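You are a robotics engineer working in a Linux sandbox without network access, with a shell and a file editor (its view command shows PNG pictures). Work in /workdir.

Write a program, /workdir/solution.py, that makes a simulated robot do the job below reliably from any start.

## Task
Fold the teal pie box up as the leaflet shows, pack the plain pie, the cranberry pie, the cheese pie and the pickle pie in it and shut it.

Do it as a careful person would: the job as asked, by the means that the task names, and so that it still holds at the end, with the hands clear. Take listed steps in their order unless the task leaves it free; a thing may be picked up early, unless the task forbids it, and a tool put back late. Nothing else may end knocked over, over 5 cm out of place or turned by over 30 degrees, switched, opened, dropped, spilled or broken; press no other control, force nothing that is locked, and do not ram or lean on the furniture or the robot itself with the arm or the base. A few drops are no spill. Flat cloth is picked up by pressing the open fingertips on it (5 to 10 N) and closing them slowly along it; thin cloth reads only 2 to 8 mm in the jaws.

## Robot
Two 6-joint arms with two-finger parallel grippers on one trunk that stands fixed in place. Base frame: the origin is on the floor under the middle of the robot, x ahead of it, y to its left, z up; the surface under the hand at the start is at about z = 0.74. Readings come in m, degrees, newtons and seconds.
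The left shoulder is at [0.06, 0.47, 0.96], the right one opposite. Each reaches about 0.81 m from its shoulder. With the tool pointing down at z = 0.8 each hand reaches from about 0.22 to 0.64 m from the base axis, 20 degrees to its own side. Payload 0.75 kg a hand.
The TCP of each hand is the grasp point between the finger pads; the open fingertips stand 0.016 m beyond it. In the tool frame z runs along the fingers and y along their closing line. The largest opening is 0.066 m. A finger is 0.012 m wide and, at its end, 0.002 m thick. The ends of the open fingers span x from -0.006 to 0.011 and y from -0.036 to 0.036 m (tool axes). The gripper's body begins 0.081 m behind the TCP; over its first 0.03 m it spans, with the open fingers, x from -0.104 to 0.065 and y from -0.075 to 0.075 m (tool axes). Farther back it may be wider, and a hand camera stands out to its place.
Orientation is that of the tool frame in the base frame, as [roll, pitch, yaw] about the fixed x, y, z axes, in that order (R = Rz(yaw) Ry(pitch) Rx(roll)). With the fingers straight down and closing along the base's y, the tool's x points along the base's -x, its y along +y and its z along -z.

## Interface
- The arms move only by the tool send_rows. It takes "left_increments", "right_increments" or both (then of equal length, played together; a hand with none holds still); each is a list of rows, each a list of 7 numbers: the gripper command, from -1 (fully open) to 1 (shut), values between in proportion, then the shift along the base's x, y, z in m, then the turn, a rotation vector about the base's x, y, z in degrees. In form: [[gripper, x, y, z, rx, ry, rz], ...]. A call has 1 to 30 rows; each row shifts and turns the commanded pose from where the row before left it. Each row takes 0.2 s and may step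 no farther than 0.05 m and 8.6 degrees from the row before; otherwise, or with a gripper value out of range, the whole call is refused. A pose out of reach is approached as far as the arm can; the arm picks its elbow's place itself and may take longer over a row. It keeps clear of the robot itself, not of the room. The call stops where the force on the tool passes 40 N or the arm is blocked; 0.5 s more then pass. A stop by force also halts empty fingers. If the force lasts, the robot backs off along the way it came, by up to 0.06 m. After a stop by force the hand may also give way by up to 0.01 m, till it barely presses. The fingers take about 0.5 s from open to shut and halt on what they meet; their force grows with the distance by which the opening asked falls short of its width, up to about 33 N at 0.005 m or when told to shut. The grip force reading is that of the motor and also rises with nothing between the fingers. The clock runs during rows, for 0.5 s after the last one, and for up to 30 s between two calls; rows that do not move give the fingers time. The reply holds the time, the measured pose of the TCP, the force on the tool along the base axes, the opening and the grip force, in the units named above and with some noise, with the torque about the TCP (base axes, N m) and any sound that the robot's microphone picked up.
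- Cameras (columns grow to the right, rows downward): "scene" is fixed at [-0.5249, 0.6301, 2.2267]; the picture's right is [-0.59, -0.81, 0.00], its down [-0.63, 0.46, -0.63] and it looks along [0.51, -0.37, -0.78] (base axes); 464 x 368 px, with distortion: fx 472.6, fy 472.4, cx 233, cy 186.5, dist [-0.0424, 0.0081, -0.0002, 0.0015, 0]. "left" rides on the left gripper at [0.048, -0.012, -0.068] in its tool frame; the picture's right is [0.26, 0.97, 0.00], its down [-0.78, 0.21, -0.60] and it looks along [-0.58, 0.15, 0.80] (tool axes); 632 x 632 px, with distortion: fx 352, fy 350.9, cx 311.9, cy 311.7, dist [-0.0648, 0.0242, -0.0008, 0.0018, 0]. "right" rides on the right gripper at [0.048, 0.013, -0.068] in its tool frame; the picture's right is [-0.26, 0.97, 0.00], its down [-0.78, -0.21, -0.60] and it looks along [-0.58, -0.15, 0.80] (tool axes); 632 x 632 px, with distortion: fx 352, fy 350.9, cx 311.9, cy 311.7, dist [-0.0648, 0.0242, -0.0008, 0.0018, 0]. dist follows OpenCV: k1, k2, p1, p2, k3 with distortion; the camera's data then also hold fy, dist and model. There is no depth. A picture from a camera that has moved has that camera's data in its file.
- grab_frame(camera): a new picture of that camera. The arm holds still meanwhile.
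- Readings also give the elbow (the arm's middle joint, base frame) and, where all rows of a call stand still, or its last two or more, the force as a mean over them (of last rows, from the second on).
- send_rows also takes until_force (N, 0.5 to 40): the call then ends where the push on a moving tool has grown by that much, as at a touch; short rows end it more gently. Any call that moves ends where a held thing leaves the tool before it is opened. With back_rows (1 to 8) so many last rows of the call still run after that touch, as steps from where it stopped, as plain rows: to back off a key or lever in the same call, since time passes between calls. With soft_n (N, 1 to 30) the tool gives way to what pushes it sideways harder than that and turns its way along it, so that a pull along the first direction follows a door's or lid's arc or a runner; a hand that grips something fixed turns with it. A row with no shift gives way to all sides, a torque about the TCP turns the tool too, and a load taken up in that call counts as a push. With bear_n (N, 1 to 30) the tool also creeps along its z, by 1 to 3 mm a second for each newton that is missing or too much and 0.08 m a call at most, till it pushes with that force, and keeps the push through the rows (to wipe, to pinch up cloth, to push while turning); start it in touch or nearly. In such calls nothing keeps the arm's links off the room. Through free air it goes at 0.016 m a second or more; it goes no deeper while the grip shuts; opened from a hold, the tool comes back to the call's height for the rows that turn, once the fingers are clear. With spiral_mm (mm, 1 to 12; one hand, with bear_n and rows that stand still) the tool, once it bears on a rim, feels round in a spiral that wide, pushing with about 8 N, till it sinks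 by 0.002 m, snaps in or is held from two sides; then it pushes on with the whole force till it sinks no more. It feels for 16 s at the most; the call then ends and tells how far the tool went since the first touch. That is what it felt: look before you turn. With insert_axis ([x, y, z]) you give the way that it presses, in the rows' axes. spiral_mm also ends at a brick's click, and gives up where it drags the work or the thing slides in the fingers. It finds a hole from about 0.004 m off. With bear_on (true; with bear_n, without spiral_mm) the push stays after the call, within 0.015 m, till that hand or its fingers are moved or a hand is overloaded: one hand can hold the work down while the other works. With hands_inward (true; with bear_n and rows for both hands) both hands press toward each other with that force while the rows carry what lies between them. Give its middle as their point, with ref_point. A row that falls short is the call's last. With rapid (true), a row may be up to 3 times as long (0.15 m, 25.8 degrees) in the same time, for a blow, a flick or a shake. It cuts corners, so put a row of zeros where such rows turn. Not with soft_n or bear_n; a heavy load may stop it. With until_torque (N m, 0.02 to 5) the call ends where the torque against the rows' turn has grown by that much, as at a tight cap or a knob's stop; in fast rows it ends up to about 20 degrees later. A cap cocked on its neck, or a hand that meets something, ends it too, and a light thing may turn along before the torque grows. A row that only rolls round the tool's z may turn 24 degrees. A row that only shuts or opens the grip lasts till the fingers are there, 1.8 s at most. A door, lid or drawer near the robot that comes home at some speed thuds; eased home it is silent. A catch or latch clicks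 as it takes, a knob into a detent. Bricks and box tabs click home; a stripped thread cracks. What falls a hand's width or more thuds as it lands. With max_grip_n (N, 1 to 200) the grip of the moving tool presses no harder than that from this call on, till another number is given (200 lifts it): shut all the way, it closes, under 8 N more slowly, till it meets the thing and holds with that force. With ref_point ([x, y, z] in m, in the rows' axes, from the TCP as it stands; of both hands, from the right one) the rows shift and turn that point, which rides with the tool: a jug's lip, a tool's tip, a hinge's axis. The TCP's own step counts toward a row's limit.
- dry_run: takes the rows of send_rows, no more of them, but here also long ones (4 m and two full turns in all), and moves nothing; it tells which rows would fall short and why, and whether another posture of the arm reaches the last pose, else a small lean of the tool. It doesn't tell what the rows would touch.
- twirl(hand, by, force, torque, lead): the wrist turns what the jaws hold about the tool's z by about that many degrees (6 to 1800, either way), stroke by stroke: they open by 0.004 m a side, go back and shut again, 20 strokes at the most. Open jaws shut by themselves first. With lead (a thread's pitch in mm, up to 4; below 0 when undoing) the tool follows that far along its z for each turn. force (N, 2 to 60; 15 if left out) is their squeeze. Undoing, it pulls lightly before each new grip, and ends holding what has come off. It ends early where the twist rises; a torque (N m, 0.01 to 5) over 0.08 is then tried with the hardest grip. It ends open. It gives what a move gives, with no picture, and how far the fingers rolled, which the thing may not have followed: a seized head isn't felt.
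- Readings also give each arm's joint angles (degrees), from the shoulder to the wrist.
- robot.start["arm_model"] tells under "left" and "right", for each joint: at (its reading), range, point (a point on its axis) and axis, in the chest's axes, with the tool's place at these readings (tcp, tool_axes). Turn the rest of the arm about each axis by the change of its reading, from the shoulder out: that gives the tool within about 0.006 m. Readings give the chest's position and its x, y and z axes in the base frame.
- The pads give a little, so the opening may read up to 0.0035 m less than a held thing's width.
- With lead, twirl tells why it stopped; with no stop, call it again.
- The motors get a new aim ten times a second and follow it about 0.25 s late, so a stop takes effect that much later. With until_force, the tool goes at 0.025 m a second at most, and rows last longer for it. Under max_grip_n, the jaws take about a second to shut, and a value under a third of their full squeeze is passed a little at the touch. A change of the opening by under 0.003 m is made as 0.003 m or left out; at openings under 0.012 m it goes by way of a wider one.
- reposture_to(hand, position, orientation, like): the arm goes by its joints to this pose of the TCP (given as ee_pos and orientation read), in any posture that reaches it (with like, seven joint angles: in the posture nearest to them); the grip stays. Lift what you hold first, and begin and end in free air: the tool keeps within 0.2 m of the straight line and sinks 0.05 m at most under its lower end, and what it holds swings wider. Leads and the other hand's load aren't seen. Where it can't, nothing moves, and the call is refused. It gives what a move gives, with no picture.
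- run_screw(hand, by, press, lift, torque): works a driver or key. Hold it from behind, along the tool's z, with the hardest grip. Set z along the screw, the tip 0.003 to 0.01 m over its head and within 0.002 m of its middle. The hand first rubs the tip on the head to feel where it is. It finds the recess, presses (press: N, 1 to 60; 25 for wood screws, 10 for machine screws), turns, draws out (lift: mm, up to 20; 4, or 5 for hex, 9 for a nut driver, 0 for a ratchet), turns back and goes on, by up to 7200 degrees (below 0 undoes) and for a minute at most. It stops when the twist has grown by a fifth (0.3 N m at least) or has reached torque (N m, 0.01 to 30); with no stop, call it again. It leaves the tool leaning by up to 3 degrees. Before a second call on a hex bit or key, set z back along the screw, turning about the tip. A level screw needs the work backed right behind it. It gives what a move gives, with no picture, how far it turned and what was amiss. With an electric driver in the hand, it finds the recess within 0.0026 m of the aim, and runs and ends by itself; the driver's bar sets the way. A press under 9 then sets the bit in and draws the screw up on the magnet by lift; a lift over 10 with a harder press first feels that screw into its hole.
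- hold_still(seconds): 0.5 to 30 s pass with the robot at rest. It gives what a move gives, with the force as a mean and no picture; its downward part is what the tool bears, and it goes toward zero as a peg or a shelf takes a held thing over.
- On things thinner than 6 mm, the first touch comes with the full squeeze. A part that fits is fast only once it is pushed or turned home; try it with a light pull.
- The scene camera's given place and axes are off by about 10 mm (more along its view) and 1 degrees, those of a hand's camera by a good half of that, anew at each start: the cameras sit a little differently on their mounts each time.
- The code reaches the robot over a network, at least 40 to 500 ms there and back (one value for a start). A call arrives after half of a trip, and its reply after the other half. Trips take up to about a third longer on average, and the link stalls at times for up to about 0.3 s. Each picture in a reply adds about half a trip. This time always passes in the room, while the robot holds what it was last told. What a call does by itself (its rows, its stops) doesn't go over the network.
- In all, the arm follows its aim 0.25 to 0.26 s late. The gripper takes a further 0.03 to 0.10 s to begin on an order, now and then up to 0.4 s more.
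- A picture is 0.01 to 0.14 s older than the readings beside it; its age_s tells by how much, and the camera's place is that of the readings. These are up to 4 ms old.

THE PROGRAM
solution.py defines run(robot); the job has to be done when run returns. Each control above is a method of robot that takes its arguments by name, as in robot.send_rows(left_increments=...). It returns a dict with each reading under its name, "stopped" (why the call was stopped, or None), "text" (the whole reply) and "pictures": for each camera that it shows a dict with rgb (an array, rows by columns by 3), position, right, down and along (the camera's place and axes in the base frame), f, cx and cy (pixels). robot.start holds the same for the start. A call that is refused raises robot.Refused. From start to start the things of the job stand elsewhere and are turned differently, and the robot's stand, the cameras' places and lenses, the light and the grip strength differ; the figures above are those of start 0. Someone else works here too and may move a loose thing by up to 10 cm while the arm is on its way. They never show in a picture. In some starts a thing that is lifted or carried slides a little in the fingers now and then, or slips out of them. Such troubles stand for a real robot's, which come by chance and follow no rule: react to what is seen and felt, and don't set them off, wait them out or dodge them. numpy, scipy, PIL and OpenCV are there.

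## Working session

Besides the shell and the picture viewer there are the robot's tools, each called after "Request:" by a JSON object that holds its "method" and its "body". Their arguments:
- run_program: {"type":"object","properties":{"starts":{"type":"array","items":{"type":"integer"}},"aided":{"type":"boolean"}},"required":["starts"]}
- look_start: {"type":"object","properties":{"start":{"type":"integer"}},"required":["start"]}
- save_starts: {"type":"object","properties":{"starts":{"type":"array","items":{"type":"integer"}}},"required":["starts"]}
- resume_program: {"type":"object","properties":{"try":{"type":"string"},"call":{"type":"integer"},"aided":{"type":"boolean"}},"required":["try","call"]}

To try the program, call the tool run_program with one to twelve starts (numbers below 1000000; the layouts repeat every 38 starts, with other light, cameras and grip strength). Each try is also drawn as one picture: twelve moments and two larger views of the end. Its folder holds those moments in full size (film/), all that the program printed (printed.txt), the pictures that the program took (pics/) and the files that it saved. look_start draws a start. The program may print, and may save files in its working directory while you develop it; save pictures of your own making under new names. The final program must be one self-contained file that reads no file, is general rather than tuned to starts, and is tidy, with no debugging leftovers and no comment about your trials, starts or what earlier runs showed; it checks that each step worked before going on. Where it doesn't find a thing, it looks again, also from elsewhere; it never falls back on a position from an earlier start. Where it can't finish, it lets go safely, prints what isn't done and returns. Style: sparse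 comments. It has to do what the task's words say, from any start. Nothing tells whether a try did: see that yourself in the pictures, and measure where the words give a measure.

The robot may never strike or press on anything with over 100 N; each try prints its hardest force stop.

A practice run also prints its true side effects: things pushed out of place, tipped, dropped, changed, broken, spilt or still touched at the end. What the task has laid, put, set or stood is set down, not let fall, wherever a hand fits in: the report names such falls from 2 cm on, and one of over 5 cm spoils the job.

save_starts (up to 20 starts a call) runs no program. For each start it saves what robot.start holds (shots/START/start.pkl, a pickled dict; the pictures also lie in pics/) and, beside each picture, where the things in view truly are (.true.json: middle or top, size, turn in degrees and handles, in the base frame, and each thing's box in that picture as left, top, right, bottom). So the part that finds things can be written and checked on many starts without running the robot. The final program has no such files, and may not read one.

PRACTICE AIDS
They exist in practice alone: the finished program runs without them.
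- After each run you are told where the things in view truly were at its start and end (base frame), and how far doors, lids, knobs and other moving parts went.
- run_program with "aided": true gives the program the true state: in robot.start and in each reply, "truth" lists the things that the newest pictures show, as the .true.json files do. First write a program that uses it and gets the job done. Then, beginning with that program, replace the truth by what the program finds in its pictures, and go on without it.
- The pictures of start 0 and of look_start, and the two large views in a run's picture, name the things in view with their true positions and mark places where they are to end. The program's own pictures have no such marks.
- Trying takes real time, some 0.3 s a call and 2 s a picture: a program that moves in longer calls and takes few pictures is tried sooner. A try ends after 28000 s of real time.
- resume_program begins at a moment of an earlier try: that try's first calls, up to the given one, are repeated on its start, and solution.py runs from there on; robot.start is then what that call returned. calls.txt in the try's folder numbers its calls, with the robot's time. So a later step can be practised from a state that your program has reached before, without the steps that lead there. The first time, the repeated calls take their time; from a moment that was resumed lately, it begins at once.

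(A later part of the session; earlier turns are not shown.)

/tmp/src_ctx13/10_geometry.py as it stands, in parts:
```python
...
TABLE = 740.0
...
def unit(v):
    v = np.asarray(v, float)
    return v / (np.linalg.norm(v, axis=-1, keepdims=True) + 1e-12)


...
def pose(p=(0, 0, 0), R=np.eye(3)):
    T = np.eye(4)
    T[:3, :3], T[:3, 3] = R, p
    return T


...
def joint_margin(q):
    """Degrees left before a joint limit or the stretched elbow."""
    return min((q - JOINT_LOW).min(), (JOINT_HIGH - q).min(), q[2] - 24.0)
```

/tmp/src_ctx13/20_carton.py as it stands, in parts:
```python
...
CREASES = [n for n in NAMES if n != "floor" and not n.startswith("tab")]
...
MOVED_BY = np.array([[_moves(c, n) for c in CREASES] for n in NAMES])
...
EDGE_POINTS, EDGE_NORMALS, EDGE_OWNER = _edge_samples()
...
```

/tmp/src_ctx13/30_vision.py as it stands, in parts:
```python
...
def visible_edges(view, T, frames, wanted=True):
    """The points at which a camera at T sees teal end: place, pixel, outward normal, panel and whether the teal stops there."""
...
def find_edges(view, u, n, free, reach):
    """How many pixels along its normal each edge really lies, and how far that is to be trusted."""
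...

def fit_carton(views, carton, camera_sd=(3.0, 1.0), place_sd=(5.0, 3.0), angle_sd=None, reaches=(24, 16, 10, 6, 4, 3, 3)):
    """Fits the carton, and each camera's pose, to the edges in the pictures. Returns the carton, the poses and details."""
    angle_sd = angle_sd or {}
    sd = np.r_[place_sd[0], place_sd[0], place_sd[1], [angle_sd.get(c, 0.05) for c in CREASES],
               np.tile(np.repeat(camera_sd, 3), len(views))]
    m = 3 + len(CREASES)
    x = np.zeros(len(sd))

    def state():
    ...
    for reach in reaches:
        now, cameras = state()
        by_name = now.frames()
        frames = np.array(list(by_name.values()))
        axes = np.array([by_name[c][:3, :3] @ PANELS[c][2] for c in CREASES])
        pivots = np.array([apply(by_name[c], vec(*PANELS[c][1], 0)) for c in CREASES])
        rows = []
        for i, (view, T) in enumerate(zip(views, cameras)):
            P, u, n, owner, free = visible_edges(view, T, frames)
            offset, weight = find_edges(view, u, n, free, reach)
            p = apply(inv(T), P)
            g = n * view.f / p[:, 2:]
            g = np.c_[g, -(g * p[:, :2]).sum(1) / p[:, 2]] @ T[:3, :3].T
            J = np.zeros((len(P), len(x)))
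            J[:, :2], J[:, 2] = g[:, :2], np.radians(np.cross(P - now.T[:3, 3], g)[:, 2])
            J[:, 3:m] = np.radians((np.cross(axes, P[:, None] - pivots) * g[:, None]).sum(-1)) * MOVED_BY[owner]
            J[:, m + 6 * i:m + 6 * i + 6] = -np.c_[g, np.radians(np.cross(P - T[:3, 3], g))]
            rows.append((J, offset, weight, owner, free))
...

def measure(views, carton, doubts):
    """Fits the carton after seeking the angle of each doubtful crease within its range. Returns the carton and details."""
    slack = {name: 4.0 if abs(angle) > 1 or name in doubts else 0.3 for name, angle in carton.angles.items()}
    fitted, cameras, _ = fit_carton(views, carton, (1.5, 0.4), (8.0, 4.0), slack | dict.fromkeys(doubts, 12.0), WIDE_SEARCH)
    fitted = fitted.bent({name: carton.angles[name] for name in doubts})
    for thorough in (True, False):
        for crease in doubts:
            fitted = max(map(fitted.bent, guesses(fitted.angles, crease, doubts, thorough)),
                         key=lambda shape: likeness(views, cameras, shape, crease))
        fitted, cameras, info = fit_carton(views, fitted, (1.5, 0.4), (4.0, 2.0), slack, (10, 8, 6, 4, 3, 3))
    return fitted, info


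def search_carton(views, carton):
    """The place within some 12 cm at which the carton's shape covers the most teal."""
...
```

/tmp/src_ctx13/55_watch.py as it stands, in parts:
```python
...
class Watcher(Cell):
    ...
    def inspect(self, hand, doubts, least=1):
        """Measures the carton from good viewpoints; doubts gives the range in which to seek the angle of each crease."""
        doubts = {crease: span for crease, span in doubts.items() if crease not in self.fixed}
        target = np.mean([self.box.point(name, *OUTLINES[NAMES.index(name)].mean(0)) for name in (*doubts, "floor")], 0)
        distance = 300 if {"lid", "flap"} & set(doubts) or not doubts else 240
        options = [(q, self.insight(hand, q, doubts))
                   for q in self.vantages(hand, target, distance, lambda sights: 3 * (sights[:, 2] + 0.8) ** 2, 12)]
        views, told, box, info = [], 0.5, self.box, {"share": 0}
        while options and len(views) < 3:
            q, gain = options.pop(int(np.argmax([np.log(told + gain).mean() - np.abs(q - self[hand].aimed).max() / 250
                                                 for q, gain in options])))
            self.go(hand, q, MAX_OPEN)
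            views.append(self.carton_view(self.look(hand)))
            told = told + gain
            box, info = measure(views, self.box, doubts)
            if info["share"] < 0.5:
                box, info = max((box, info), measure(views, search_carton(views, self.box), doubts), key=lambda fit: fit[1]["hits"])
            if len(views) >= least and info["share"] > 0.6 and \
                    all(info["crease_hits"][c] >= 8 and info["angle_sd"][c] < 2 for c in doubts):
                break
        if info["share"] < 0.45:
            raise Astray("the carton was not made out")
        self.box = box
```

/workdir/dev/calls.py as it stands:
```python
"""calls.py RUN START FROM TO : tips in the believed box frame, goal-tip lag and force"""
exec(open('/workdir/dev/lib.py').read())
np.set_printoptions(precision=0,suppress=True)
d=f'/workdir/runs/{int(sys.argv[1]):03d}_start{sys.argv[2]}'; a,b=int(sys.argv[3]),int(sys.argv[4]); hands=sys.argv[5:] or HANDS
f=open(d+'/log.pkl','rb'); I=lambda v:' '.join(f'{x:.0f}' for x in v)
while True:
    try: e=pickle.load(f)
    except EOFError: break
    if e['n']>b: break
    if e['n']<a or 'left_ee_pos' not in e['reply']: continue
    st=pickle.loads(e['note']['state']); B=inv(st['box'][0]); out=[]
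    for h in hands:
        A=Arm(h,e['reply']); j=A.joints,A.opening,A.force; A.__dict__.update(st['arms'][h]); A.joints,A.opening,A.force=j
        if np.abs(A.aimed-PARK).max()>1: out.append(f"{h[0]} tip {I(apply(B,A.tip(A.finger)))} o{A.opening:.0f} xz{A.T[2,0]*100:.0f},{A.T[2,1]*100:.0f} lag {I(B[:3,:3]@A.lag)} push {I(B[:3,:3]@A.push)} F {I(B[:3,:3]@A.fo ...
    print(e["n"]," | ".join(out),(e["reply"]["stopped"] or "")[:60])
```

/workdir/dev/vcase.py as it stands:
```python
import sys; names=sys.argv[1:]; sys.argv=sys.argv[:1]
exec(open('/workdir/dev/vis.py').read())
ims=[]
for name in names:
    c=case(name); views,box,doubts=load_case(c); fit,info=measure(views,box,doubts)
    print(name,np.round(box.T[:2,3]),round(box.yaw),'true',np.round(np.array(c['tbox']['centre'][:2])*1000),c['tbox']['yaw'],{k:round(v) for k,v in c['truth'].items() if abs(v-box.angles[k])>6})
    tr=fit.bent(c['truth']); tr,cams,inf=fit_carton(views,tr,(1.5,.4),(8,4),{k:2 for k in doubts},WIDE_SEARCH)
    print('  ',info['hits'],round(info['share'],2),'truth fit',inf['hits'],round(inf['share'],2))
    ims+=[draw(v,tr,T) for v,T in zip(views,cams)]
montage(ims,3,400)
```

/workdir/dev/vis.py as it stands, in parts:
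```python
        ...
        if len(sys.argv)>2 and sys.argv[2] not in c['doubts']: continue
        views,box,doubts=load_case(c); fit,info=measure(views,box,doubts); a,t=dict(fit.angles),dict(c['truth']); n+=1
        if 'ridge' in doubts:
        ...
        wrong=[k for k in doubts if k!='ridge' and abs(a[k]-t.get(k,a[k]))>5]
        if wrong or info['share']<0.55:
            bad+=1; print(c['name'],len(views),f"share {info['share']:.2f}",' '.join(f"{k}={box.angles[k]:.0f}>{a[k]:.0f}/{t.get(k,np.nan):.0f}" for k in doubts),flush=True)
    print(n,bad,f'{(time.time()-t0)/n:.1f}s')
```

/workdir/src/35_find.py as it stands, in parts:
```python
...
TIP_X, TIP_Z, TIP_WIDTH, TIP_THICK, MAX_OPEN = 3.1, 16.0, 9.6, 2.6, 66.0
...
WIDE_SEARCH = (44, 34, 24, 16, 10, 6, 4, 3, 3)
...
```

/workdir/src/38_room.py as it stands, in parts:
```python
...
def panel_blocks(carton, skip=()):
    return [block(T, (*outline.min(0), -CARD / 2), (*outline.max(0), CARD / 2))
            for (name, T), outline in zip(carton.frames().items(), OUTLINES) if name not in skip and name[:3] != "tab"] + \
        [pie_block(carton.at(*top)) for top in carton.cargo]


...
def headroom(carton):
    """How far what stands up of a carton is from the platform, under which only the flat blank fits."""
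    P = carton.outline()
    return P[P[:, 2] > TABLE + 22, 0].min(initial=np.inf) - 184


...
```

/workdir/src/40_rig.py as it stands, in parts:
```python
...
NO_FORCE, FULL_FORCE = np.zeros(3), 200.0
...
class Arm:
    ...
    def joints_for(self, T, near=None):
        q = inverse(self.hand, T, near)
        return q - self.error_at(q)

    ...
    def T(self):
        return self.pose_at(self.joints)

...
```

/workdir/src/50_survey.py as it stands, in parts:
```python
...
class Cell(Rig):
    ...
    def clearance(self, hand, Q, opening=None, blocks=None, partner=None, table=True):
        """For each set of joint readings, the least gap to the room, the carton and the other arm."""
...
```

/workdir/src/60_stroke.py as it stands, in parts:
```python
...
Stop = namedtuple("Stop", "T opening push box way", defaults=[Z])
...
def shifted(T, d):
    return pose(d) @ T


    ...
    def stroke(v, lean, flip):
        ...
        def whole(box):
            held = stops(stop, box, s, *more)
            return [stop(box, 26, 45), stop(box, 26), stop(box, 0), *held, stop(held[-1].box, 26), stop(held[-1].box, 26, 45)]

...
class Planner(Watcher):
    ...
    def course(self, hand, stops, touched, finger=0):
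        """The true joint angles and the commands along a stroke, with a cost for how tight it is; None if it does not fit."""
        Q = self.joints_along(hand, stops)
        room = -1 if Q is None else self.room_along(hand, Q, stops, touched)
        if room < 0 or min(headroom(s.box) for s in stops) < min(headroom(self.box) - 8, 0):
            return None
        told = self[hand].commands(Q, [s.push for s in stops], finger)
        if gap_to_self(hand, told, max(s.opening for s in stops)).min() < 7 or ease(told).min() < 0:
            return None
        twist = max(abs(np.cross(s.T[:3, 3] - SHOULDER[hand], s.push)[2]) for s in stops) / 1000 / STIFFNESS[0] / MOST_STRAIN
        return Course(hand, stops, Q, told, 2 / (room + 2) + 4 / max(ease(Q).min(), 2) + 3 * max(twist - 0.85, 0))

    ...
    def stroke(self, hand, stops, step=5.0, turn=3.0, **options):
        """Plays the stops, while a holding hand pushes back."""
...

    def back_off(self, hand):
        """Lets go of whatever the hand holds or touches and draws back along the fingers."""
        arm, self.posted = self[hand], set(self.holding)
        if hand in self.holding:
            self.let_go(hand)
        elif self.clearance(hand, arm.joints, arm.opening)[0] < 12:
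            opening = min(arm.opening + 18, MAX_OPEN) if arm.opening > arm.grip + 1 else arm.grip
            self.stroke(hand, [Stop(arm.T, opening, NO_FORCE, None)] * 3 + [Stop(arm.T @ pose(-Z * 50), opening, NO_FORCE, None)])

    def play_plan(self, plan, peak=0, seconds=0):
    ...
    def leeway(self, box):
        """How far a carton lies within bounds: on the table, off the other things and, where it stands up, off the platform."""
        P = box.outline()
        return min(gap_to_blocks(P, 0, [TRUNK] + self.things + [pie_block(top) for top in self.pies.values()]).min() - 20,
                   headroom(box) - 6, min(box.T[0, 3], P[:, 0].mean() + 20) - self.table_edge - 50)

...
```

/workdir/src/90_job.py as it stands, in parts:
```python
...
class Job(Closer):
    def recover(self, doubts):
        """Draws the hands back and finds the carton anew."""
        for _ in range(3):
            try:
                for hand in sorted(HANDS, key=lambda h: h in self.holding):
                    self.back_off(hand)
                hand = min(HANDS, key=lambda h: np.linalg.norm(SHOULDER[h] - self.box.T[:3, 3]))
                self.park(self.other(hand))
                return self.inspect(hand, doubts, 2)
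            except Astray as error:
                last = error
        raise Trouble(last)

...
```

View /workdir/view/m.png

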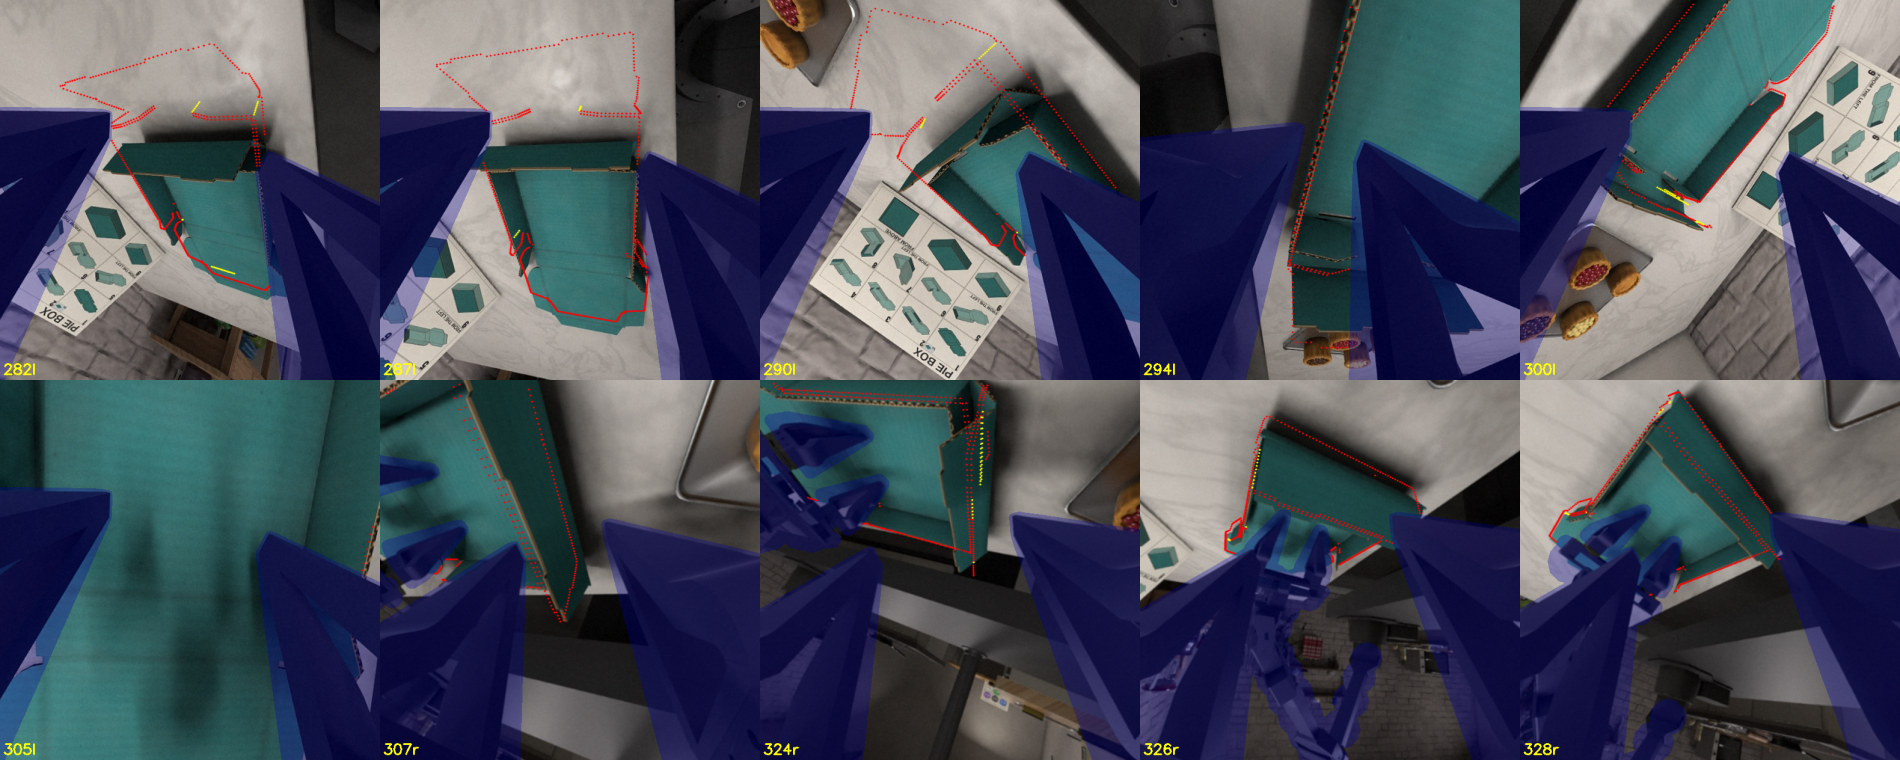

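```bash
cd /workdir && for d in runs/076_* runs/075_*; do echo "## $d $(grep -c PLAN $d/dev.txt) plans, $(tail -1 $d/dev.txt | grep -o 'real.*')"; awk '/==/{w=$0} /RECOVER|astray|drive False/{print "   ", substr(w,1,34) " | " substr($0,1,100)}' $d/dev.txt | sed 's/Astray: //; s/the force on the tool passed its limit at//; s/== the //; s/  */ /g'; done; python3 dev/calls.py 76 2 262 276
```

```text
## runs/076_start10 29 plans, real 2109
 100 side- wall is not up | 117 drive False lag [-27.2 14.6 -17.7] side-=29
## runs/076_start13 32 plans, real 2383
 54 side+ wall is not up | 72 drive False lag [34.3 28.7 3.5] side+=9 box=325,170,-14
 102 side- wall is not up | 103 RECOVER <run_path>.no free way for the right arm
 102 side- wall is not up | 132 RECOVER <run_path>.stopped in row 4 (left hand): the force on the tool passed its limit 
 102 side- wall is not up | 156 drive False lag [-21.5 -0.8 -18.6] side-=32 box=385,123,25
## runs/076_start17 3 plans, real 484
 95 side- wall is not up | 96 RECOVER <run_path>.no free way for the right arm
## runs/076_start2 37 plans, real 2590
 90 side- wall is not up | 118 drive False lag [-44.9 48.6 -13.8] box=444,63,32
 198 front wall is not locke | 275 RECOVER <run_path>.stopped in row 2 (right hand): the force on the tool passed its limit
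## runs/076_start22 3 plans, real 518
 116 side+ wall is not up | 117 RECOVER <run_path>.no free way for the right arm
## runs/076_start25 41 plans, real 2576
 565 lid's flap is not folde | 596 astray the plain pie is not where it was
 565 lid's flap is not folde | 596 RECOVER <run_path>.the plain pie is not where it was
## runs/076_start26 39 plans, real 2683
 105 side+ wall is not up | 135 drive False lag [ 50.1 -40.1 -13.2] side+=2 box=385,97,-157
 105 side+ wall is not up | 155 drive False lag [ 22.3 -5.9 -10. ] side+=82 box=384,100,-157
 181 fear+ ear is not in | 200 RECOVER <run_path>.stopped in row 8 (left hand): the force on the tool passed its limit 
## runs/076_start28 40 plans, real 2748
 103 side- wall is not up | 131 drive False lag [-50.9 47.7 -11.6] box=416,162,24
 103 side- wall is not up | 142 drive False lag [-57.1 47.3 -20.1] box=416,163,24
 103 side- wall is not up | 176 drive False lag [-33. 43.6 -11. ] box=431,142,32
 103 side- wall is not up | 215 drive False lag [-21.1 21.6 -5.3] side-=66 box=441,147,37
 407 bear+ ear is not in | 418 RECOVER <run_path>.stopped in row 8 (right hand): the force on the tool passed its limit
## runs/076_start30 0 plans, real 162
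## runs/076_start4 33 plans, real 2434
 47 side+ wall is not up | 67 RECOVER <run_path>.stopped in row 3 (right hand): the force on the tool passed its limit 
 131 side- wall is not up | 166 drive False lag [-21.6 0.7 -16.3] side-=75 box=381,139,24
## runs/076_start6 40 plans, real 2892
 50 side+ wall is not up | 88 RECOVER <run_path>.stopped in row 2 (right hand): the force on the tool passed its limit 
 50 side+ wall is not up | 112 drive False lag [ 63.7 -15.6 4.1] box=347,-29,-25
 50 side+ wall is not up | 130 drive False lag [ 74.7 -21.7 0.9] box=346,-28,-25
 50 side+ wall is not up | 180 RECOVER <run_path>.stopped in row 2 (right hand): the force on the tool passed its limit
 245 side- wall is not up | 274 drive False lag [-48.1 41.5 -11.9] side-=28 box=428,81,24
 337 front wall is not locke | 408 RECOVER <run_path>.stopped in row 2 (left hand): the force on the tool passed its limit 
## runs/076_start7 41 plans, real 3118
 42 side+ wall is not up | 60 RECOVER <run_path>.stopped in row 2 (right hand): the force on the tool passed its limit 
 113 side- wall is not up | 144 drive False lag [-37.3 -19.9 -2.2] side-=8 box=376,136,-8
 113 side- wall is not up | 181 RECOVER <run_path>.stopped in row 3 (left hand): the force on the tool passed its limit 
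 113 side- wall is not up | 214 drive False lag [ 31.4 -19.4 19.2] side-=58 bear-=-8 box=322,221,33
 113 side- wall is not up | 231 RECOVER <run_path>.stopped in row 4 (right hand): the force on the tool passed its limit
 113 side- wall is not up | 257 drive False lag [ 29.5 -17. 19.6] side-=61 bear-=-9
 113 side- wall is not up | 275 RECOVER <run_path>.stopped in row 3 (right hand): the force on the tool passed its limit
 113 side- wall is not up | 304 drive False lag [ 22. -15. 12.2] side-=63 bear-=1 box=338,237,35
## runs/075_start0 31 plans, real 2157
 99 side- wall is not up | 108 RECOVER <run_path>.stopped in row 3 (left hand): the force on the tool passed its limit 
## runs/075_start1 28 plans, real 1928
 97 side- wall is not up | 121 drive False lag [-50. 45.2 -16.7] fear-=1 box=428,120,23
 97 side- wall is not up | 139 drive False lag [-49.9 48.5 -11.3] box=429,122,24
 97 side- wall is not up | 154 drive False lag [-43.3 54. 2.9] side-=6 box=430,122,24
## runs/075_start14 31 plans, real 2016
 94 side- wall is not up | 123 drive False lag [-35.5 38.1 -2.7] side-=7 box=386,144,31
## runs/075_start16 34 plans, real 2386
 114 side- wall is not up | 142 drive False lag [-41.6 32.2 -11.9] side-=5
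 114 side- wall is not up | 160 RECOVER <run_path>.stopped in row 2 (left hand): the force on the tool passed its limit 
 381 back wall is not up | 416 RECOVER <run_path>.the carton is not where it was
## runs/075_start24 34 plans, real 2520
 93 side- wall is not up | 124 drive False lag [-52.8 37.6 -6.9] side-=16 box=330,177,23
## runs/075_start33 29 plans, real 2195
 104 side- wall is not up | 132 drive False lag [-41.4 26.5 -16.1] side-=30 box=393,123,23
## runs/075_start5 15 plans, real 2015
 205 front wall is not locke | 324 RECOVER <run_path>.stopped in row 4 (left hand): the force on the tool passed its limit 
 205 front wall is not locke | 338 RECOVER <run_path>.no way to reach the carton
 205 front wall is not locke | 346 RECOVER <run_path>.no way to reach the carton
 205 front wall is not locke | 357 RECOVER <run_path>.no way to reach the carton
 205 front wall is not locke | 371 RECOVER <run_path>.no way to reach the carton
 205 front wall is not locke | 382 RECOVER <run_path>.no way to reach the carton
## runs/075_start9 33 plans, real 2410
 114 side- wall is not up | 139 RECOVER <run_path>.stopped in row 3 (left hand): the force on the tool passed its limit 
 498 lid's flap is not folde | 549 astray the cranberry pie is not where it was
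 498 lid's flap is not folde | 549 RECOVER <run_path>.the cranberry pie is not where it was
263 l tip -1 46 6 o65 xz45,-0 lag -1 -2 -1 push 0 0 -22 F -0 -0 31 | r tip -1 -161 38 o42 xz1,-38 lag 1 -0 1 push 0 0 0 F 0 -0 2 
264 l tip -1 46 6 o65 xz45,-0 lag -1 -2 -1 push 0 0 -22 F 1 -1 31 | r tip 0 -156 42 o42 xz0,-37 lag -0 1 2 push 0 0 0 F -2 -2 -1 
265 l tip -1 46 6 o65 xz45,-0 lag -1 -2 -1 push 0 -0 -22 F 1 1 31 | r tip 0 -132 62 o42 xz0,-38 lag -0 -1 0 push -0 1 1 F -0 -1 -4 
266 l tip -1 46 6 o65 xz45,-0 lag -1 -2 -1 push -0 -1 -22 F 0 0 31 | r tip 0 -107 71 o42 xz0,-38 lag -0 -1 1 push 0 2 0 F -3 -6 0 
267 l tip -1 46 6 o65 xz45,-0 lag -1 -2 -1 push -0 -1 -22 F 2 -0 31 | r tip 0 -90 71 o41 xz0,-37 lag -0 1 2 push 0 3 -0 F -4 -11 2 
268 l tip -1 46 6 o65 xz45,-0 lag -1 -2 -1 push 0 -3 -22 F -0 4 31 | r tip 0 -82 69 o41 xz0,-38 lag -0 0 2 push -0 7 -3 F -2 -12 2 
269 l tip -1 46 6 o65 xz45,-0 lag -1 -2 -1 push 0 -3 -22 F -0 2 30 | r tip 0 -78 66 o41 xz-0,-38 lag -0 1 2 push -0 6 -4 F -3 -12 3 
270 l tip -1 46 6 o65 xz45,-0 lag -1 -2 -1 push -0 -3 -22 F 1 3 29 | r tip 0 -74 63 o42 xz-0,-38 lag -0 1 2 push 0 5 -6 F -2 -10 6 
271 l tip -1 46 6 o65 xz45,-0 lag -1 -2 -1 push 0 -2 -22 F 3 1 33 | r tip 1 -71 58 o42 xz0,-37 lag -1 2 2 push -0 4 -7 F -3 -9 6 
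272 l tip -1 46 6 o65 xz45,-1 lag -1 -2 -1 push 0 -1 -22 F 2 1 30 | r tip 1 -69 55 o41 xz-0,-37 lag -1 2 -1 push -0 2 -7 F -5 -13 12 
273 l tip -0 46 6 o65 xz45,-1 lag -1 -2 -1 push -0 -0 -22 F 2 -1 30 | r tip 1 -69 53 o30 xz-0,-38 lag -1 3 -4 push 0 1 -8 F -7 -16 18 
274 l tip -0 46 6 o65 xz45,-1 lag -1 -3 -1 push 0 0 -22 F 2 -1 30 | r tip 1 -69 52 o30 xz0,-33 lag -1 3 -8 push 0 0 -8 F -9 -20 22 
275 l tip -1 46 6 o65 xz45,-0 lag -0 -2 -1 push 0 0 -22 F -2 2 4 | r tip 1 -67 53 o30 xz0,-28 lag -1 3 -15 push 0 0 -7 F 2 2 4 stopped in row 2 (right hand): the force on the tool passed 
276 l tip -2 48 49 o66 xz44,0 lag 1 -2 2 push 0 0 0 F -1 -0 -4 | r tip 1 -68 53 o28 xz0,-28 lag 0 -1 -1 push 0 0 0 F 1 1 3 
```

```bash
cd /workdir && for x in "76 13 129 132" "76 4 64 67" "76 6 85 88" "76 6 177 180" "76 7 57 60" "76 7 178 181" "75 0 105 108" "75 16 157 160" "75 9 136 139" "76 26 198 200" "76 28 416 418" "76 6 404 408"; do echo "## $x"; python3 dev/calls.py $x | sed 's/ xz[-0-9,]*//g; s/the force on.*//'; done; cat /tmp/dryA.txt
```

```text
## 76 13 129 132
130 l tip 8 -52 5 o65 lag -2 -0 -1 push 0 0 -22 F 3 -11 28 | r tip -139 -57 2 o44 lag -1 0 -1 push 0 0 -3 F -5 -4 10 
131 l tip 8 -52 5 o65 lag -2 -0 -1 push -0 0 -22 F 1 -6 26 | r tip -137 -56 2 o45 lag 4 -1 -1 push 1 -0 -2 F -10 -8 10 
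132 l tip 8 -51 6 o66 lag -2 -2 -2 push -8 0 -22 F -0 0 0 | r tip -128 -57 4 o44 lag -5 0 -3 push 16 -0 -2 F -1 -2 0 stopped in row 4 (left hand): 
## 76 4 64 67
65 l tip 136 58 0 o44 lag 4 -1 1 push 0 0 -3 F 2 0 6 | r tip -41 29 7 o66 lag -0 0 -2 push 0 0 -22 F -1 13 28 
66 l tip 132 58 1 o45 lag 1 -1 -0 push -1 0 -2 F 14 -3 -4 | r tip -41 29 7 o66 lag -0 1 -2 push 0 -0 -22 F -3 12 28 
67 l tip 129 59 2 o44 lag 4 -2 -1 push -16 0 -2 F 1 0 0 | r tip -42 28 9 o66 lag 0 1 -3 push 8 -0 -22 F 0 -7 1 stopped in row 3 (right hand): 
## 76 6 85 88
85 l tip -7 -51 8 o65 lag -2 -1 -2 push 8 0 -22 F -11 -1 31 | r tip 132 -59 6 o47 lag 2 3 -0 push -16 -0 0 F 18 1 -4 
86 l tip -7 -51 8 o66 lag -2 -1 -2 push 8 -0 -22 F -11 -3 30 | r tip 131 -58 10 o47 lag 0 3 -1 push -16 0 0 F 20 6 -4 
87 l tip -7 -52 8 o66 lag -2 -0 -2 push 8 0 -22 F -10 -1 30 | r tip 131 -59 12 o47 lag 0 3 0 push -16 -0 0 F 20 5 -4 
88 l tip -7 -51 8 o66 lag -2 -1 -2 push 8 -0 -22 F 1 -0 1 | r tip 90 -50 14 o41 lag 37 -5 3 push -17 0 -1 F -1 -2 -0 stopped in row 2 (right hand): 
## 76 6 177 180
177 l tip 129 1 14 o47 lag 1 -4 -1 push -18 0 -0 F 29 1 -3 | r tip -43 -53 7 o66 lag 2 6 -1 push 9 -0 -22 F -11 0 33 
178 l tip 127 2 16 o48 lag 1 -5 -2 push -18 -0 -1 F 28 2 -2 | r tip -43 -53 7 o66 lag 2 6 -1 push 9 0 -22 F -9 -0 33 
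179 l tip 127 3 17 o48 lag 1 -6 0 push -18 0 -3 F 29 2 -1 | r tip -44 -53 7 o66 lag 2 6 -1 push 9 -0 -22 F -11 4 33 
180 l tip 121 5 17 o44 lag 2 -8 5 push -17 -0 -5 F -5 1 0 | r tip -43 -53 7 o66 lag 2 5 -2 push 9 0 -22 F -0 3 0 stopped in row 2 (right hand): 
## 76 7 57 60
57 l tip 138 57 2 o44 lag 1 -1 -1 push 0 0 -3 F -5 1 9 | r tip -7 23 7 o66 lag -0 3 -1 push 0 0 -22 F -1 15 26 
58 l tip 133 58 2 o44 lag -0 -1 -1 push -1 0 -2 F 11 -2 -2 | r tip -7 23 7 o66 lag -0 3 -1 push 0 -0 -22 F -2 12 28 
59 l tip 132 58 2 o48 lag 2 -1 -1 push -16 0 -2 F 20 0 4 | r tip -7 23 7 o66 lag -0 2 -1 push 8 -0 -22 F -11 15 26 
60 l tip 128 59 3 o44 lag 4 -2 2 push -16 0 0 F 1 0 1 | r tip -9 22 7 o66 lag 1 3 -2 push 8 -0 -22 F 0 -4 1 stopped in row 2 (right hand): 
## 76 7 178 181
178 l tip 35 -24 4 o66 lag -0 2 -0 push -4 0 -22 F 5 -5 28 | r tip -131 -59 6 o46 lag 0 -1 -1 push 7 -0 1 F -14 -2 -2 
179 l tip 35 -24 4 o66 lag -0 2 -0 push -3 0 -22 F 5 -5 29 | r tip -130 -60 13 o46 lag 3 -1 4 push 6 -0 2 F -9 -0 -5 
180 l tip 36 -24 4 o66 lag -1 2 0 push -3 0 -22 F 5 -4 28 | r tip -126 -59 20 o47 lag 9 -1 7 push 5 -0 2 F -24 -10 4 
181 l tip 38 -23 4 o66 lag -3 0 -0 push -2 0 -22 F 1 1 5 | r tip -125 -57 21 o44 lag 23 -3 13 push 5 -0 3 F 2 1 -2 stopped in row 3 (left hand): 
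## 75 0 105 108
106 l tip 6 -24 5 o66 lag -1 -0 -1 push 0 0 -22 F 0 -8 29 | r tip -139 -63 3 o44 lag -0 -0 -2 push 0 0 -3 F -7 -5 12 
107 l tip 6 -24 5 o66 lag -1 -0 -1 push -0 -0 -22 F -0 -3 26 | r tip -137 -62 3 o45 lag 4 -1 -2 push 1 0 -2 F -14 -7 12 
108 l tip 7 -23 6 o66 lag -2 -2 -2 push -8 -0 -22 F -0 2 4 | r tip -127 -62 4 o44 lag -5 -1 -3 push 16 0 -2 F -1 -1 -0 stopped in row 3 (left hand): 
## 75 16 157 160
157 l tip 7 -48 7 o65 lag -0 -0 -3 push -8 -0 -22 F 15 -10 32 | r tip -130 -60 3 o48 lag -3 -3 -2 push 17 0 -2 F -22 -1 -1 
158 l tip 7 -48 7 o65 lag 0 -0 -3 push -8 0 -22 F 14 -10 31 | r tip -130 -60 4 o48 lag -2 -3 0 push 16 -0 -1 F -21 1 -4 
159 l tip 8 -48 7 o64 lag -0 -0 -3 push -8 0 -22 F 16 -9 31 | r tip -130 -60 6 o48 lag -1 -2 1 push 17 -0 -1 F -23 -1 -2 
160 l tip 8 -47 8 o66 lag -1 -1 -4 push -8 -0 -22 F 2 -1 2 | r tip -127 -60 10 o44 lag -0 -2 1 push 17 0 -2 F 1 -0 0 stopped in row 2 (left hand): 
## 75 9 136 139
137 l tip 7 -4 5 o66 lag -0 0 -1 push 0 0 -22 F 2 -10 26 | r tip -141 3 4 o44 lag 1 2 -2 push 0 0 -3 F -5 -3 7 
138 l tip 7 -4 5 o65 lag -0 0 -1 push -0 -0 -22 F 2 -7 28 | r tip -136 4 4 o45 lag 2 0 -1 push 1 0 -2 F -12 -5 9 
139 l tip 9 -3 6 o66 lag -2 -1 -2 push -8 -0 -22 F 1 -1 2 | r tip -129 5 5 o44 lag -4 -1 -3 push 16 0 -2 F -2 -1 1 stopped in row 3 (left hand): 
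## 76 26 198 200
199 l tip 53 -109 17 o44 lag -2 0 1 push -0 1 0 F 2 -4 1 | r tip -6 84 8 o66 lag 2 -0 -3 push 0 -1 -22 F -9 -4 28 
200 l tip 45 -97 18 o44 lag -5 17 1 push 1 1 -0 F 0 1 1 | r tip -6 86 8 o66 lag 3 -2 -3 push -0 -0 -22 F -0 -0 5 stopped in row 8 (left hand): 
## 76 28 416 418
417 l tip 64 121 15 o44 lag 1 1 1 push -1 -1 0 F 6 -3 -2 | r tip -0 -16 7 o66 lag 0 1 -3 push 0 0 -22 F 6 12 28 
418 l tip 47 99 14 o44 lag -3 -24 2 push 1 -1 -0 F 4 -1 0 | r tip -1 -17 8 o66 lag 1 1 -3 push -0 0 -22 F -3 -3 0 stopped in row 8 (right hand): 
## 76 6 404 408
404 l tip -1 46 7 o66 lag -0 -0 -2 push 0 0 -22 F -1 -2 31 | r tip 1 -66 40 o30 lag -1 2 -3 push 0 0 -7 F -3 -5 8 
405 l tip -1 46 7 o66 lag -0 -0 -2 push 0 0 -22 F -1 -0 31 | r tip 1 -63 36 o30 lag -1 -1 -6 push 0 0 -5 F -3 -5 9 
406 l tip -1 46 7 o66 lag -1 -0 -2 push 0 0 -22 F -2 -1 30 | r tip 2 -65 28 o28 lag -2 -1 -6 push 0 0 -4 F -3 -5 8 
407 l tip -1 46 7 o66 lag -1 -0 -2 push 0 0 -22 F -2 -1 31 | r tip 3 -67 20 o25 lag -3 -1 -8 push 0 0 0 F -3 -7 8 
408 l tip -1 46 7 o66 lag -0 -0 -2 push 0 0 -22 F -2 0 4 | r tip 3 -71 19 o21 lag -3 -2 -9 push 0 0 0 F -1 0 5 stopped in row 2 (left hand): 
```

```bash
cd /workdir && export OMP_NUM_THREADS=1 OPENBLAS_NUM_THREADS=1; ls cases | tr '\n' ' '; python3 dev/cases.py 76; cat /tmp/dryA.txt; df -h /workdir | tail -1; du -sh runs
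```

```text
062_start0.pkl 062_start20.pkl 062_start24.pkl 062_start31.pkl 062_start8.pkl /workdir/runs/076_start10 23
/workdir/runs/076_start13 27
/workdir/runs/076_start17 3
/workdir/runs/076_start2 31
/workdir/runs/076_start22 3
/workdir/runs/076_start25 35
/workdir/runs/076_start26 33
/workdir/runs/076_start28 34
/workdir/runs/076_start30 0
/workdir/runs/076_start4 27
/workdir/runs/076_start6 34
/workdir/runs/076_start7 35
/dev/vda        252G  8.1G   74G  10% /
5.9G	runs
```

```bash
cd /workdir && export OMP_NUM_THREADS=1 OPENBLAS_NUM_THREADS=1; ps aux | grep dry.py | head -3; time python3 dev/vis.py '076*'; cat /tmp/dryA.txt
```

```text
agent    15740  0.0  0.0   4320  2664 ?        S    11:14   0:00 grep dry.py
076_10:120 3 share 0.55 side-=-0>26/29 fear-=0>1/0 bear-=-0>1/0
076_10:544 3 share 0.56 back=90>90/90 lid=90>90/92 flap=90>60/88
076_13:594 3 share 0.64 back=89>90/90 lid=90>91/93 flap=90>66/88
076_2:282 3 share 0.62 front=50>82/53 ridge=3>3/42 inner=0>3/43
076_2:324 3 share 0.69 front=79>68/53 ridge=1>43/51 inner=-0>48/64
076_2:457 1 share 0.89 back=46>43/44 lid=17>19/30 flap=0>-10/-9
076_2:644 3 share 0.72 back=90>90/90 lid=90>92/92 flap=90>58/88
076_25:242 1 share 0.06 
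076_25:470 1 share 0.83 back=46>44/44 lid=15>17/30 flap=0>-0/0
076_25:482 1 share 0.64 back=44>43/40 lid=17>14/22 wing+=69>70/70
076_25:711 3 share 0.56 back=89>91/90 lid=90>89/92 flap=90>73/88
076_26:274 3 share 0.85 front=45>47/50 ridge=1>6/1 inner=2>11/3
076_26:663 3 share 0.71 back=90>91/90 lid=90>90/92 flap=90>73/88
076_28:742 2 share 0.66 back=91>88/87 lid=90>93/95 flap=90>69/85
076_4:57 1 share 0.35 
076_4:169 1 share 0.82 side-=-0>40/34 fear-=0>0/0 bear-=0>3/0
076_4:606 3 share 0.76 back=90>84/90 lid=90>100/92 flap=90>61/88
076_6:150 1 share 0.40 
076_6:758 3 share 0.79 back=91>88/90 lid=90>92/92 flap=90>63/88
076_7:237 3 share 0.70 side-=30>33/30 fear-=0>1/0 bear-=-2>18/-2
076_7:260 3 share 0.69 side-=33>33/33 fear-=1>0/0 bear-=18>8/-2
076_7:282 3 share 0.71 side-=34>36/33 fear-=0>1/0 bear-=8>18/-1
Still running in the background as job /tmp/bash_jobs.1000/cf4fcb65c8c9 (pid 15737).
```

```bash
cd /workdir && tail -n +25 /tmp/bash_jobs.1000/cf4fcb65c8c9/stdout; cat /tmp/dryA.txt; python3 dev/vcase.py 076_2:282 076_2:324 076_2:457
```

```text
076_7:730 3 share 0.71 back=90>90/90 lid=90>90/92 flap=90>70/88
285 23 2.2s
7 [350  91 -20] [l>295,100,-20] n2.0l h1.9r [l>340,80,-16] n3.5l [l>370,200,-16] h5.6l 110s
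32 [290  67   1] n1.7l h1.9l [l>355,80,16] n3.1r h4.6r 75s
8 [274  69  31] n2.2l h1.2l [l>355,-20,32] n2.1r h2.5r 45s
24 [323 184  -7] n1.7l h2.0l [l>370,180,-8] n4.0l FAIL 1 no plan 62s
11 [320 141  11] n1.9l h1.5l [l>370,140,32] n1.5r h2.1r 36s
22 [368 179 159] [l>340,160,159] n2.1l [l>295,140,159] h1.9r [l>385,260,-172] [l>355,160,-164] n3.1r [l>385,180,-172] h3.7r 123s
16 [362 138 -20] [l>310,160,-20] n1.9l h2.2r [l>385,120,32] n1.6r h1.6r 60s
34 [321 171  25] n1.8l h1.4l [l>355,120,32] n1.8r h2.4r 33s
5 [388 124 -15] [l>295,120,-15] n1.9l h2.1l [l>400,80,24] n1.7r [l>385,60,32] h2.2r 134s
7 [350  91 -20] [l>295,100,-20] n2.0l h1.9r [l>340,80,-16] n3.5l [l>370,200,-16] h5.6l 110s
32 [290  67   1] n1.7l h1.9l [l>355,80,16] n3.1r h4.6r 75s
8 [274  69  31] n2.2l h1.2l [l>355,-20,32] n2.1r h2.5r 45s
24 [323 184  -7] n1.7l h2.0l [l>370,180,-8] n4.0l FAIL 1 no plan 62s
11 [320 141  11] n1.9l h1.5l [l>370,140,32] n1.5r h2.1r 36s
22 [368 179 159] [l>340,160,159] n2.1l [l>295,140,159] h1.9r [l>385,260,-172] [l>355,160,-164] n3.1r [l>385,180,-172] h3.7r 123s
16 [362 138 -20] [l>310,160,-20] n1.9l h2.2r [l>385,120,32] n1.6r h1.6r 60s
34 [321 171  25] n1.8l h1.4l [l>355,120,32] n1.8r h2.4r 33s
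5 [388 124 -15] [l>295,120,-15] n1.9l h2.1l [l>400,80,24] n1.7r [l>385,60,32] h2.2r 134s
076_2:282 [371.  62.] -8 true [376. 119.] -8.0 {'ridge': 42}
   716 0.62 truth fit 1096 0.92
076_2:324 [385.  33.] -7 true [383.  42.] -7.0 {'front': 53, 'ridge': 51, 'inner': 13}
   608 0.69 truth fit 758 0.87
076_2:457 [402.  20.] 0 true [396.  18.] 1.0 {'lid': 30, 'flap': -9}
   280 0.89 truth fit 155 0.6
```

View /workdir/view/m.png

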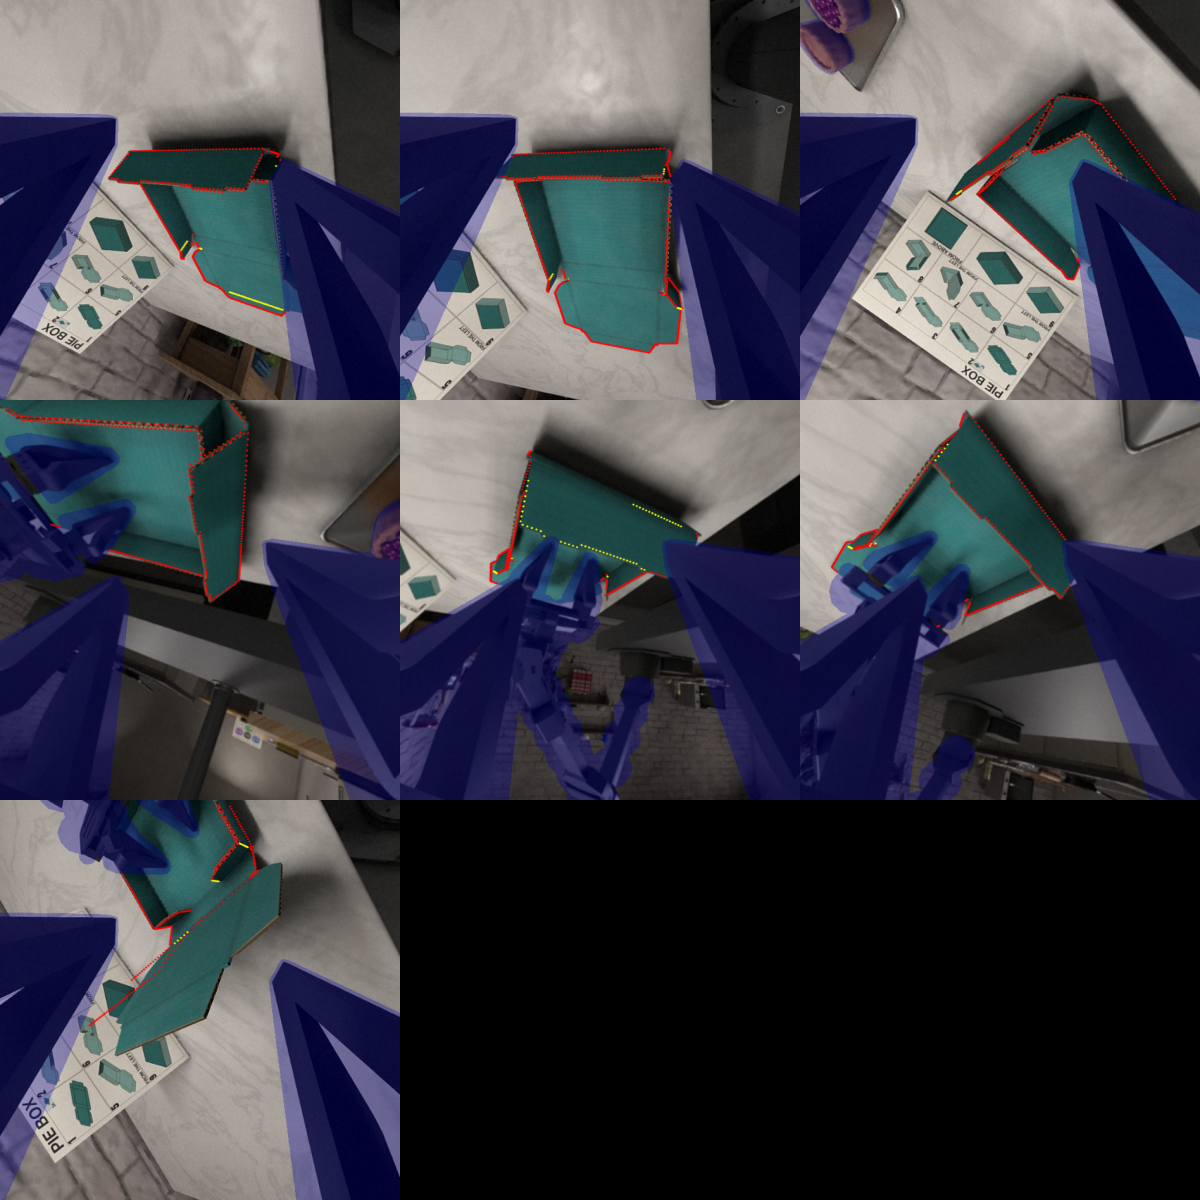

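```bash
cd /workdir && pkill -f dev/dry.py; python3 - <<'E'
def sub(p,a,b,n=1):
    s=open(p).read(); assert s.count(a)>=1,(p,a); open(p,'w').write(s.replace(a,b) if n==0 else s.replace(a,b,n))
sub('src/38_room.py','P[P[:, 2] > TABLE + 22, 0].min(initial=np.inf) - 184','P[P[:, 2] > TABLE + 34, 0].min(initial=np.inf) - 172')
p='src/60_stroke.py'
sub(p,'headroom(box) - 6, min(','headroom(box) - 18, min(')
sub(p,'''        if room < 0 or min(headroom(s.box) for s in stops) < min(headroom(self.box) - 8, 0):
            return None
''','''        head = room >= 0 and min(headroom(s.box) for s in stops) - min(headroom(self.box) - 16, 0)
        if room < 0 or head < 0:
            return None
''')
sub(p,'''+ 3 * max(twist - 0.85, 0))''','''+ 3 * max(twist - 0.85, 0) + max(16 - head, 0) / 12)''')
sub(p,'''    def back_off(self, hand):
        """Lets go of whatever the hand holds or touches and draws back along the fingers."""''','''    def back_off(self, hand, near=12.0):
        """If the hand is near anything, it lets go and draws back along the fingers, or more steeply where it has to."""''')
sub(p,'''        elif self.clearance(hand, arm.joints, arm.opening)[0] < 12:
            opening = min(arm.opening + 18, MAX_OPEN) if arm.opening > arm.grip + 1 else arm.grip
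            self.stroke(hand, [Stop(arm.T, opening, NO_FORCE, None)] * 3 + [Stop(arm.T @ pose(-Z * 50), opening, NO_FORCE, None)])
''','''        elif self.clearance(hand, arm.joints, arm.opening, panel_blocks(self.box))[0] < near:
            opening = min(arm.opening + 18, MAX_OPEN) if arm.opening > arm.grip + 1 else arm.grip
            ends = [shifted(arm.T, unit(up * Z - arm.T[:3, 2]) * length) for length in (50, 30) for up in (0, 0.6, 3)]
            Q = np.array([arm.joints_for(T, arm.joints) for T in ends])
            room = np.minimum(self.clearance(hand, Q, opening, self.fixtures), [3 * joint_margin(q) for q in Q])
            self.stroke(hand, [Stop(T, opening, NO_FORCE, None) for T in [arm.T] * 3 + [ends[np.minimum(room, 6).argmax()]]])
''')
sub('src/90_job.py','''                    self.back_off(hand)
                hand = min''','''                    self.back_off(hand, 45)
                hand = min''')
p='src/30_vision.py'
sub(p,'''angle_sd=None, reaches=(24, 16, 10, 6, 4, 3, 3)):''','''angle_sd=None, reaches=(24, 16, 10, 6, 4, 3, 3), wanted=True):''')
sub(p,'''visible_edges(view, T, frames)
            offset, weight = find_edges(view, u, n, free, reach)''','''visible_edges(view, T, frames, wanted)
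            offset, weight = find_edges(view, u, n, free, reach)''')
sub(p,'''def measure(views, carton, doubts):
    """Fits the carton after seeking the angle of each doubtful crease within its range. Returns the carton and details."""
    slack = {name: 4.0 if abs(angle) > 1 or name in doubts else 0.3 for name, angle in carton.angles.items()}
    fitted, cameras, _ = fit_carton(views, carton, (1.5, 0.4), (8.0, 4.0), slack | dict.fromkeys(doubts, 12.0), WIDE_SEARCH)
''','''def measure(views, carton, doubts, wanted=True):
    """Places the carton by the wanted edges, seeks the angle of each doubtful crease within its range and fits the whole."""
    slack = {name: 4.0 if abs(angle) > 1 or name in doubts else 0.3 for name, angle in carton.angles.items()}
    fitted, cameras, _ = fit_carton(views, carton, (1.5, 0.4), (8.0, 4.0), slack | dict.fromkeys(doubts, 12.0), WIDE_SEARCH, wanted)
''')
s=open(p).read()
s+='''

def make_out(views, carton, doubts):
    """The carton as the pictures show it, with the details of the fit. A poor fit is begun again in other ways."""
    best = measure(views, carton, doubts)
    sure = ~MOVED_BY[:, [CREASES.index(crease) for crease in doubts]].any(1)[EDGE_OWNER]
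    for start in (lambda: carton, lambda: search_carton(views, carton), lambda: search_carton(views, best[0])):
        if best[1]["share"] < 0.78:
            best = max(best, measure(views, start(), doubts, sure), key=lambda fit: fit[1]["hits"] * fit[1]["share"])
    return best
'''
open(p,'w').write(s)
sub('src/55_watch.py','''            box, info = measure(views, self.box, doubts)
            if info["share"] < 0.5:
                box, info = max((box, info), measure(views, search_carton(views, self.box), doubts), key=lambda fit: fit[1]["hits"])
''','''            box, info = make_out(views, self.box, doubts)
''')
sub('dev/vis.py','fit,info=measure(views,box,doubts); a,t','fit,info=make_out(views,box,doubts); a,t')
sub('dev/vis.py',"if wrong or info['share']<0.55:","far=np.linalg.norm(fit.T[:2,3]-np.array(c['tbox']['centre'][:2])*1000)\n        if wrong or info['share']<0.7 or far>14:")
sub('dev/vis.py','''f"share {info['share']:.2f}",''','''f"share {info['share']:.2f} off {far:.0f}",''')
E
export OMP_NUM_THREADS=1 OPENBLAS_NUM_THREADS=1
(TO=1 python3 dev/dry.py 24 7 32 22 33 27 13 28 23 35 26 30 20 9 > /tmp/dryA.txt 2>&1 &) 
python3 dev/vis.py '076*' > /tmp/vis76.txt; cat /tmp/vis76.txt /tmp/dryA.txt
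```

```text
Still running in the background as job /tmp/bash_jobs.1000/cc89f30548df (pid 15912).
```

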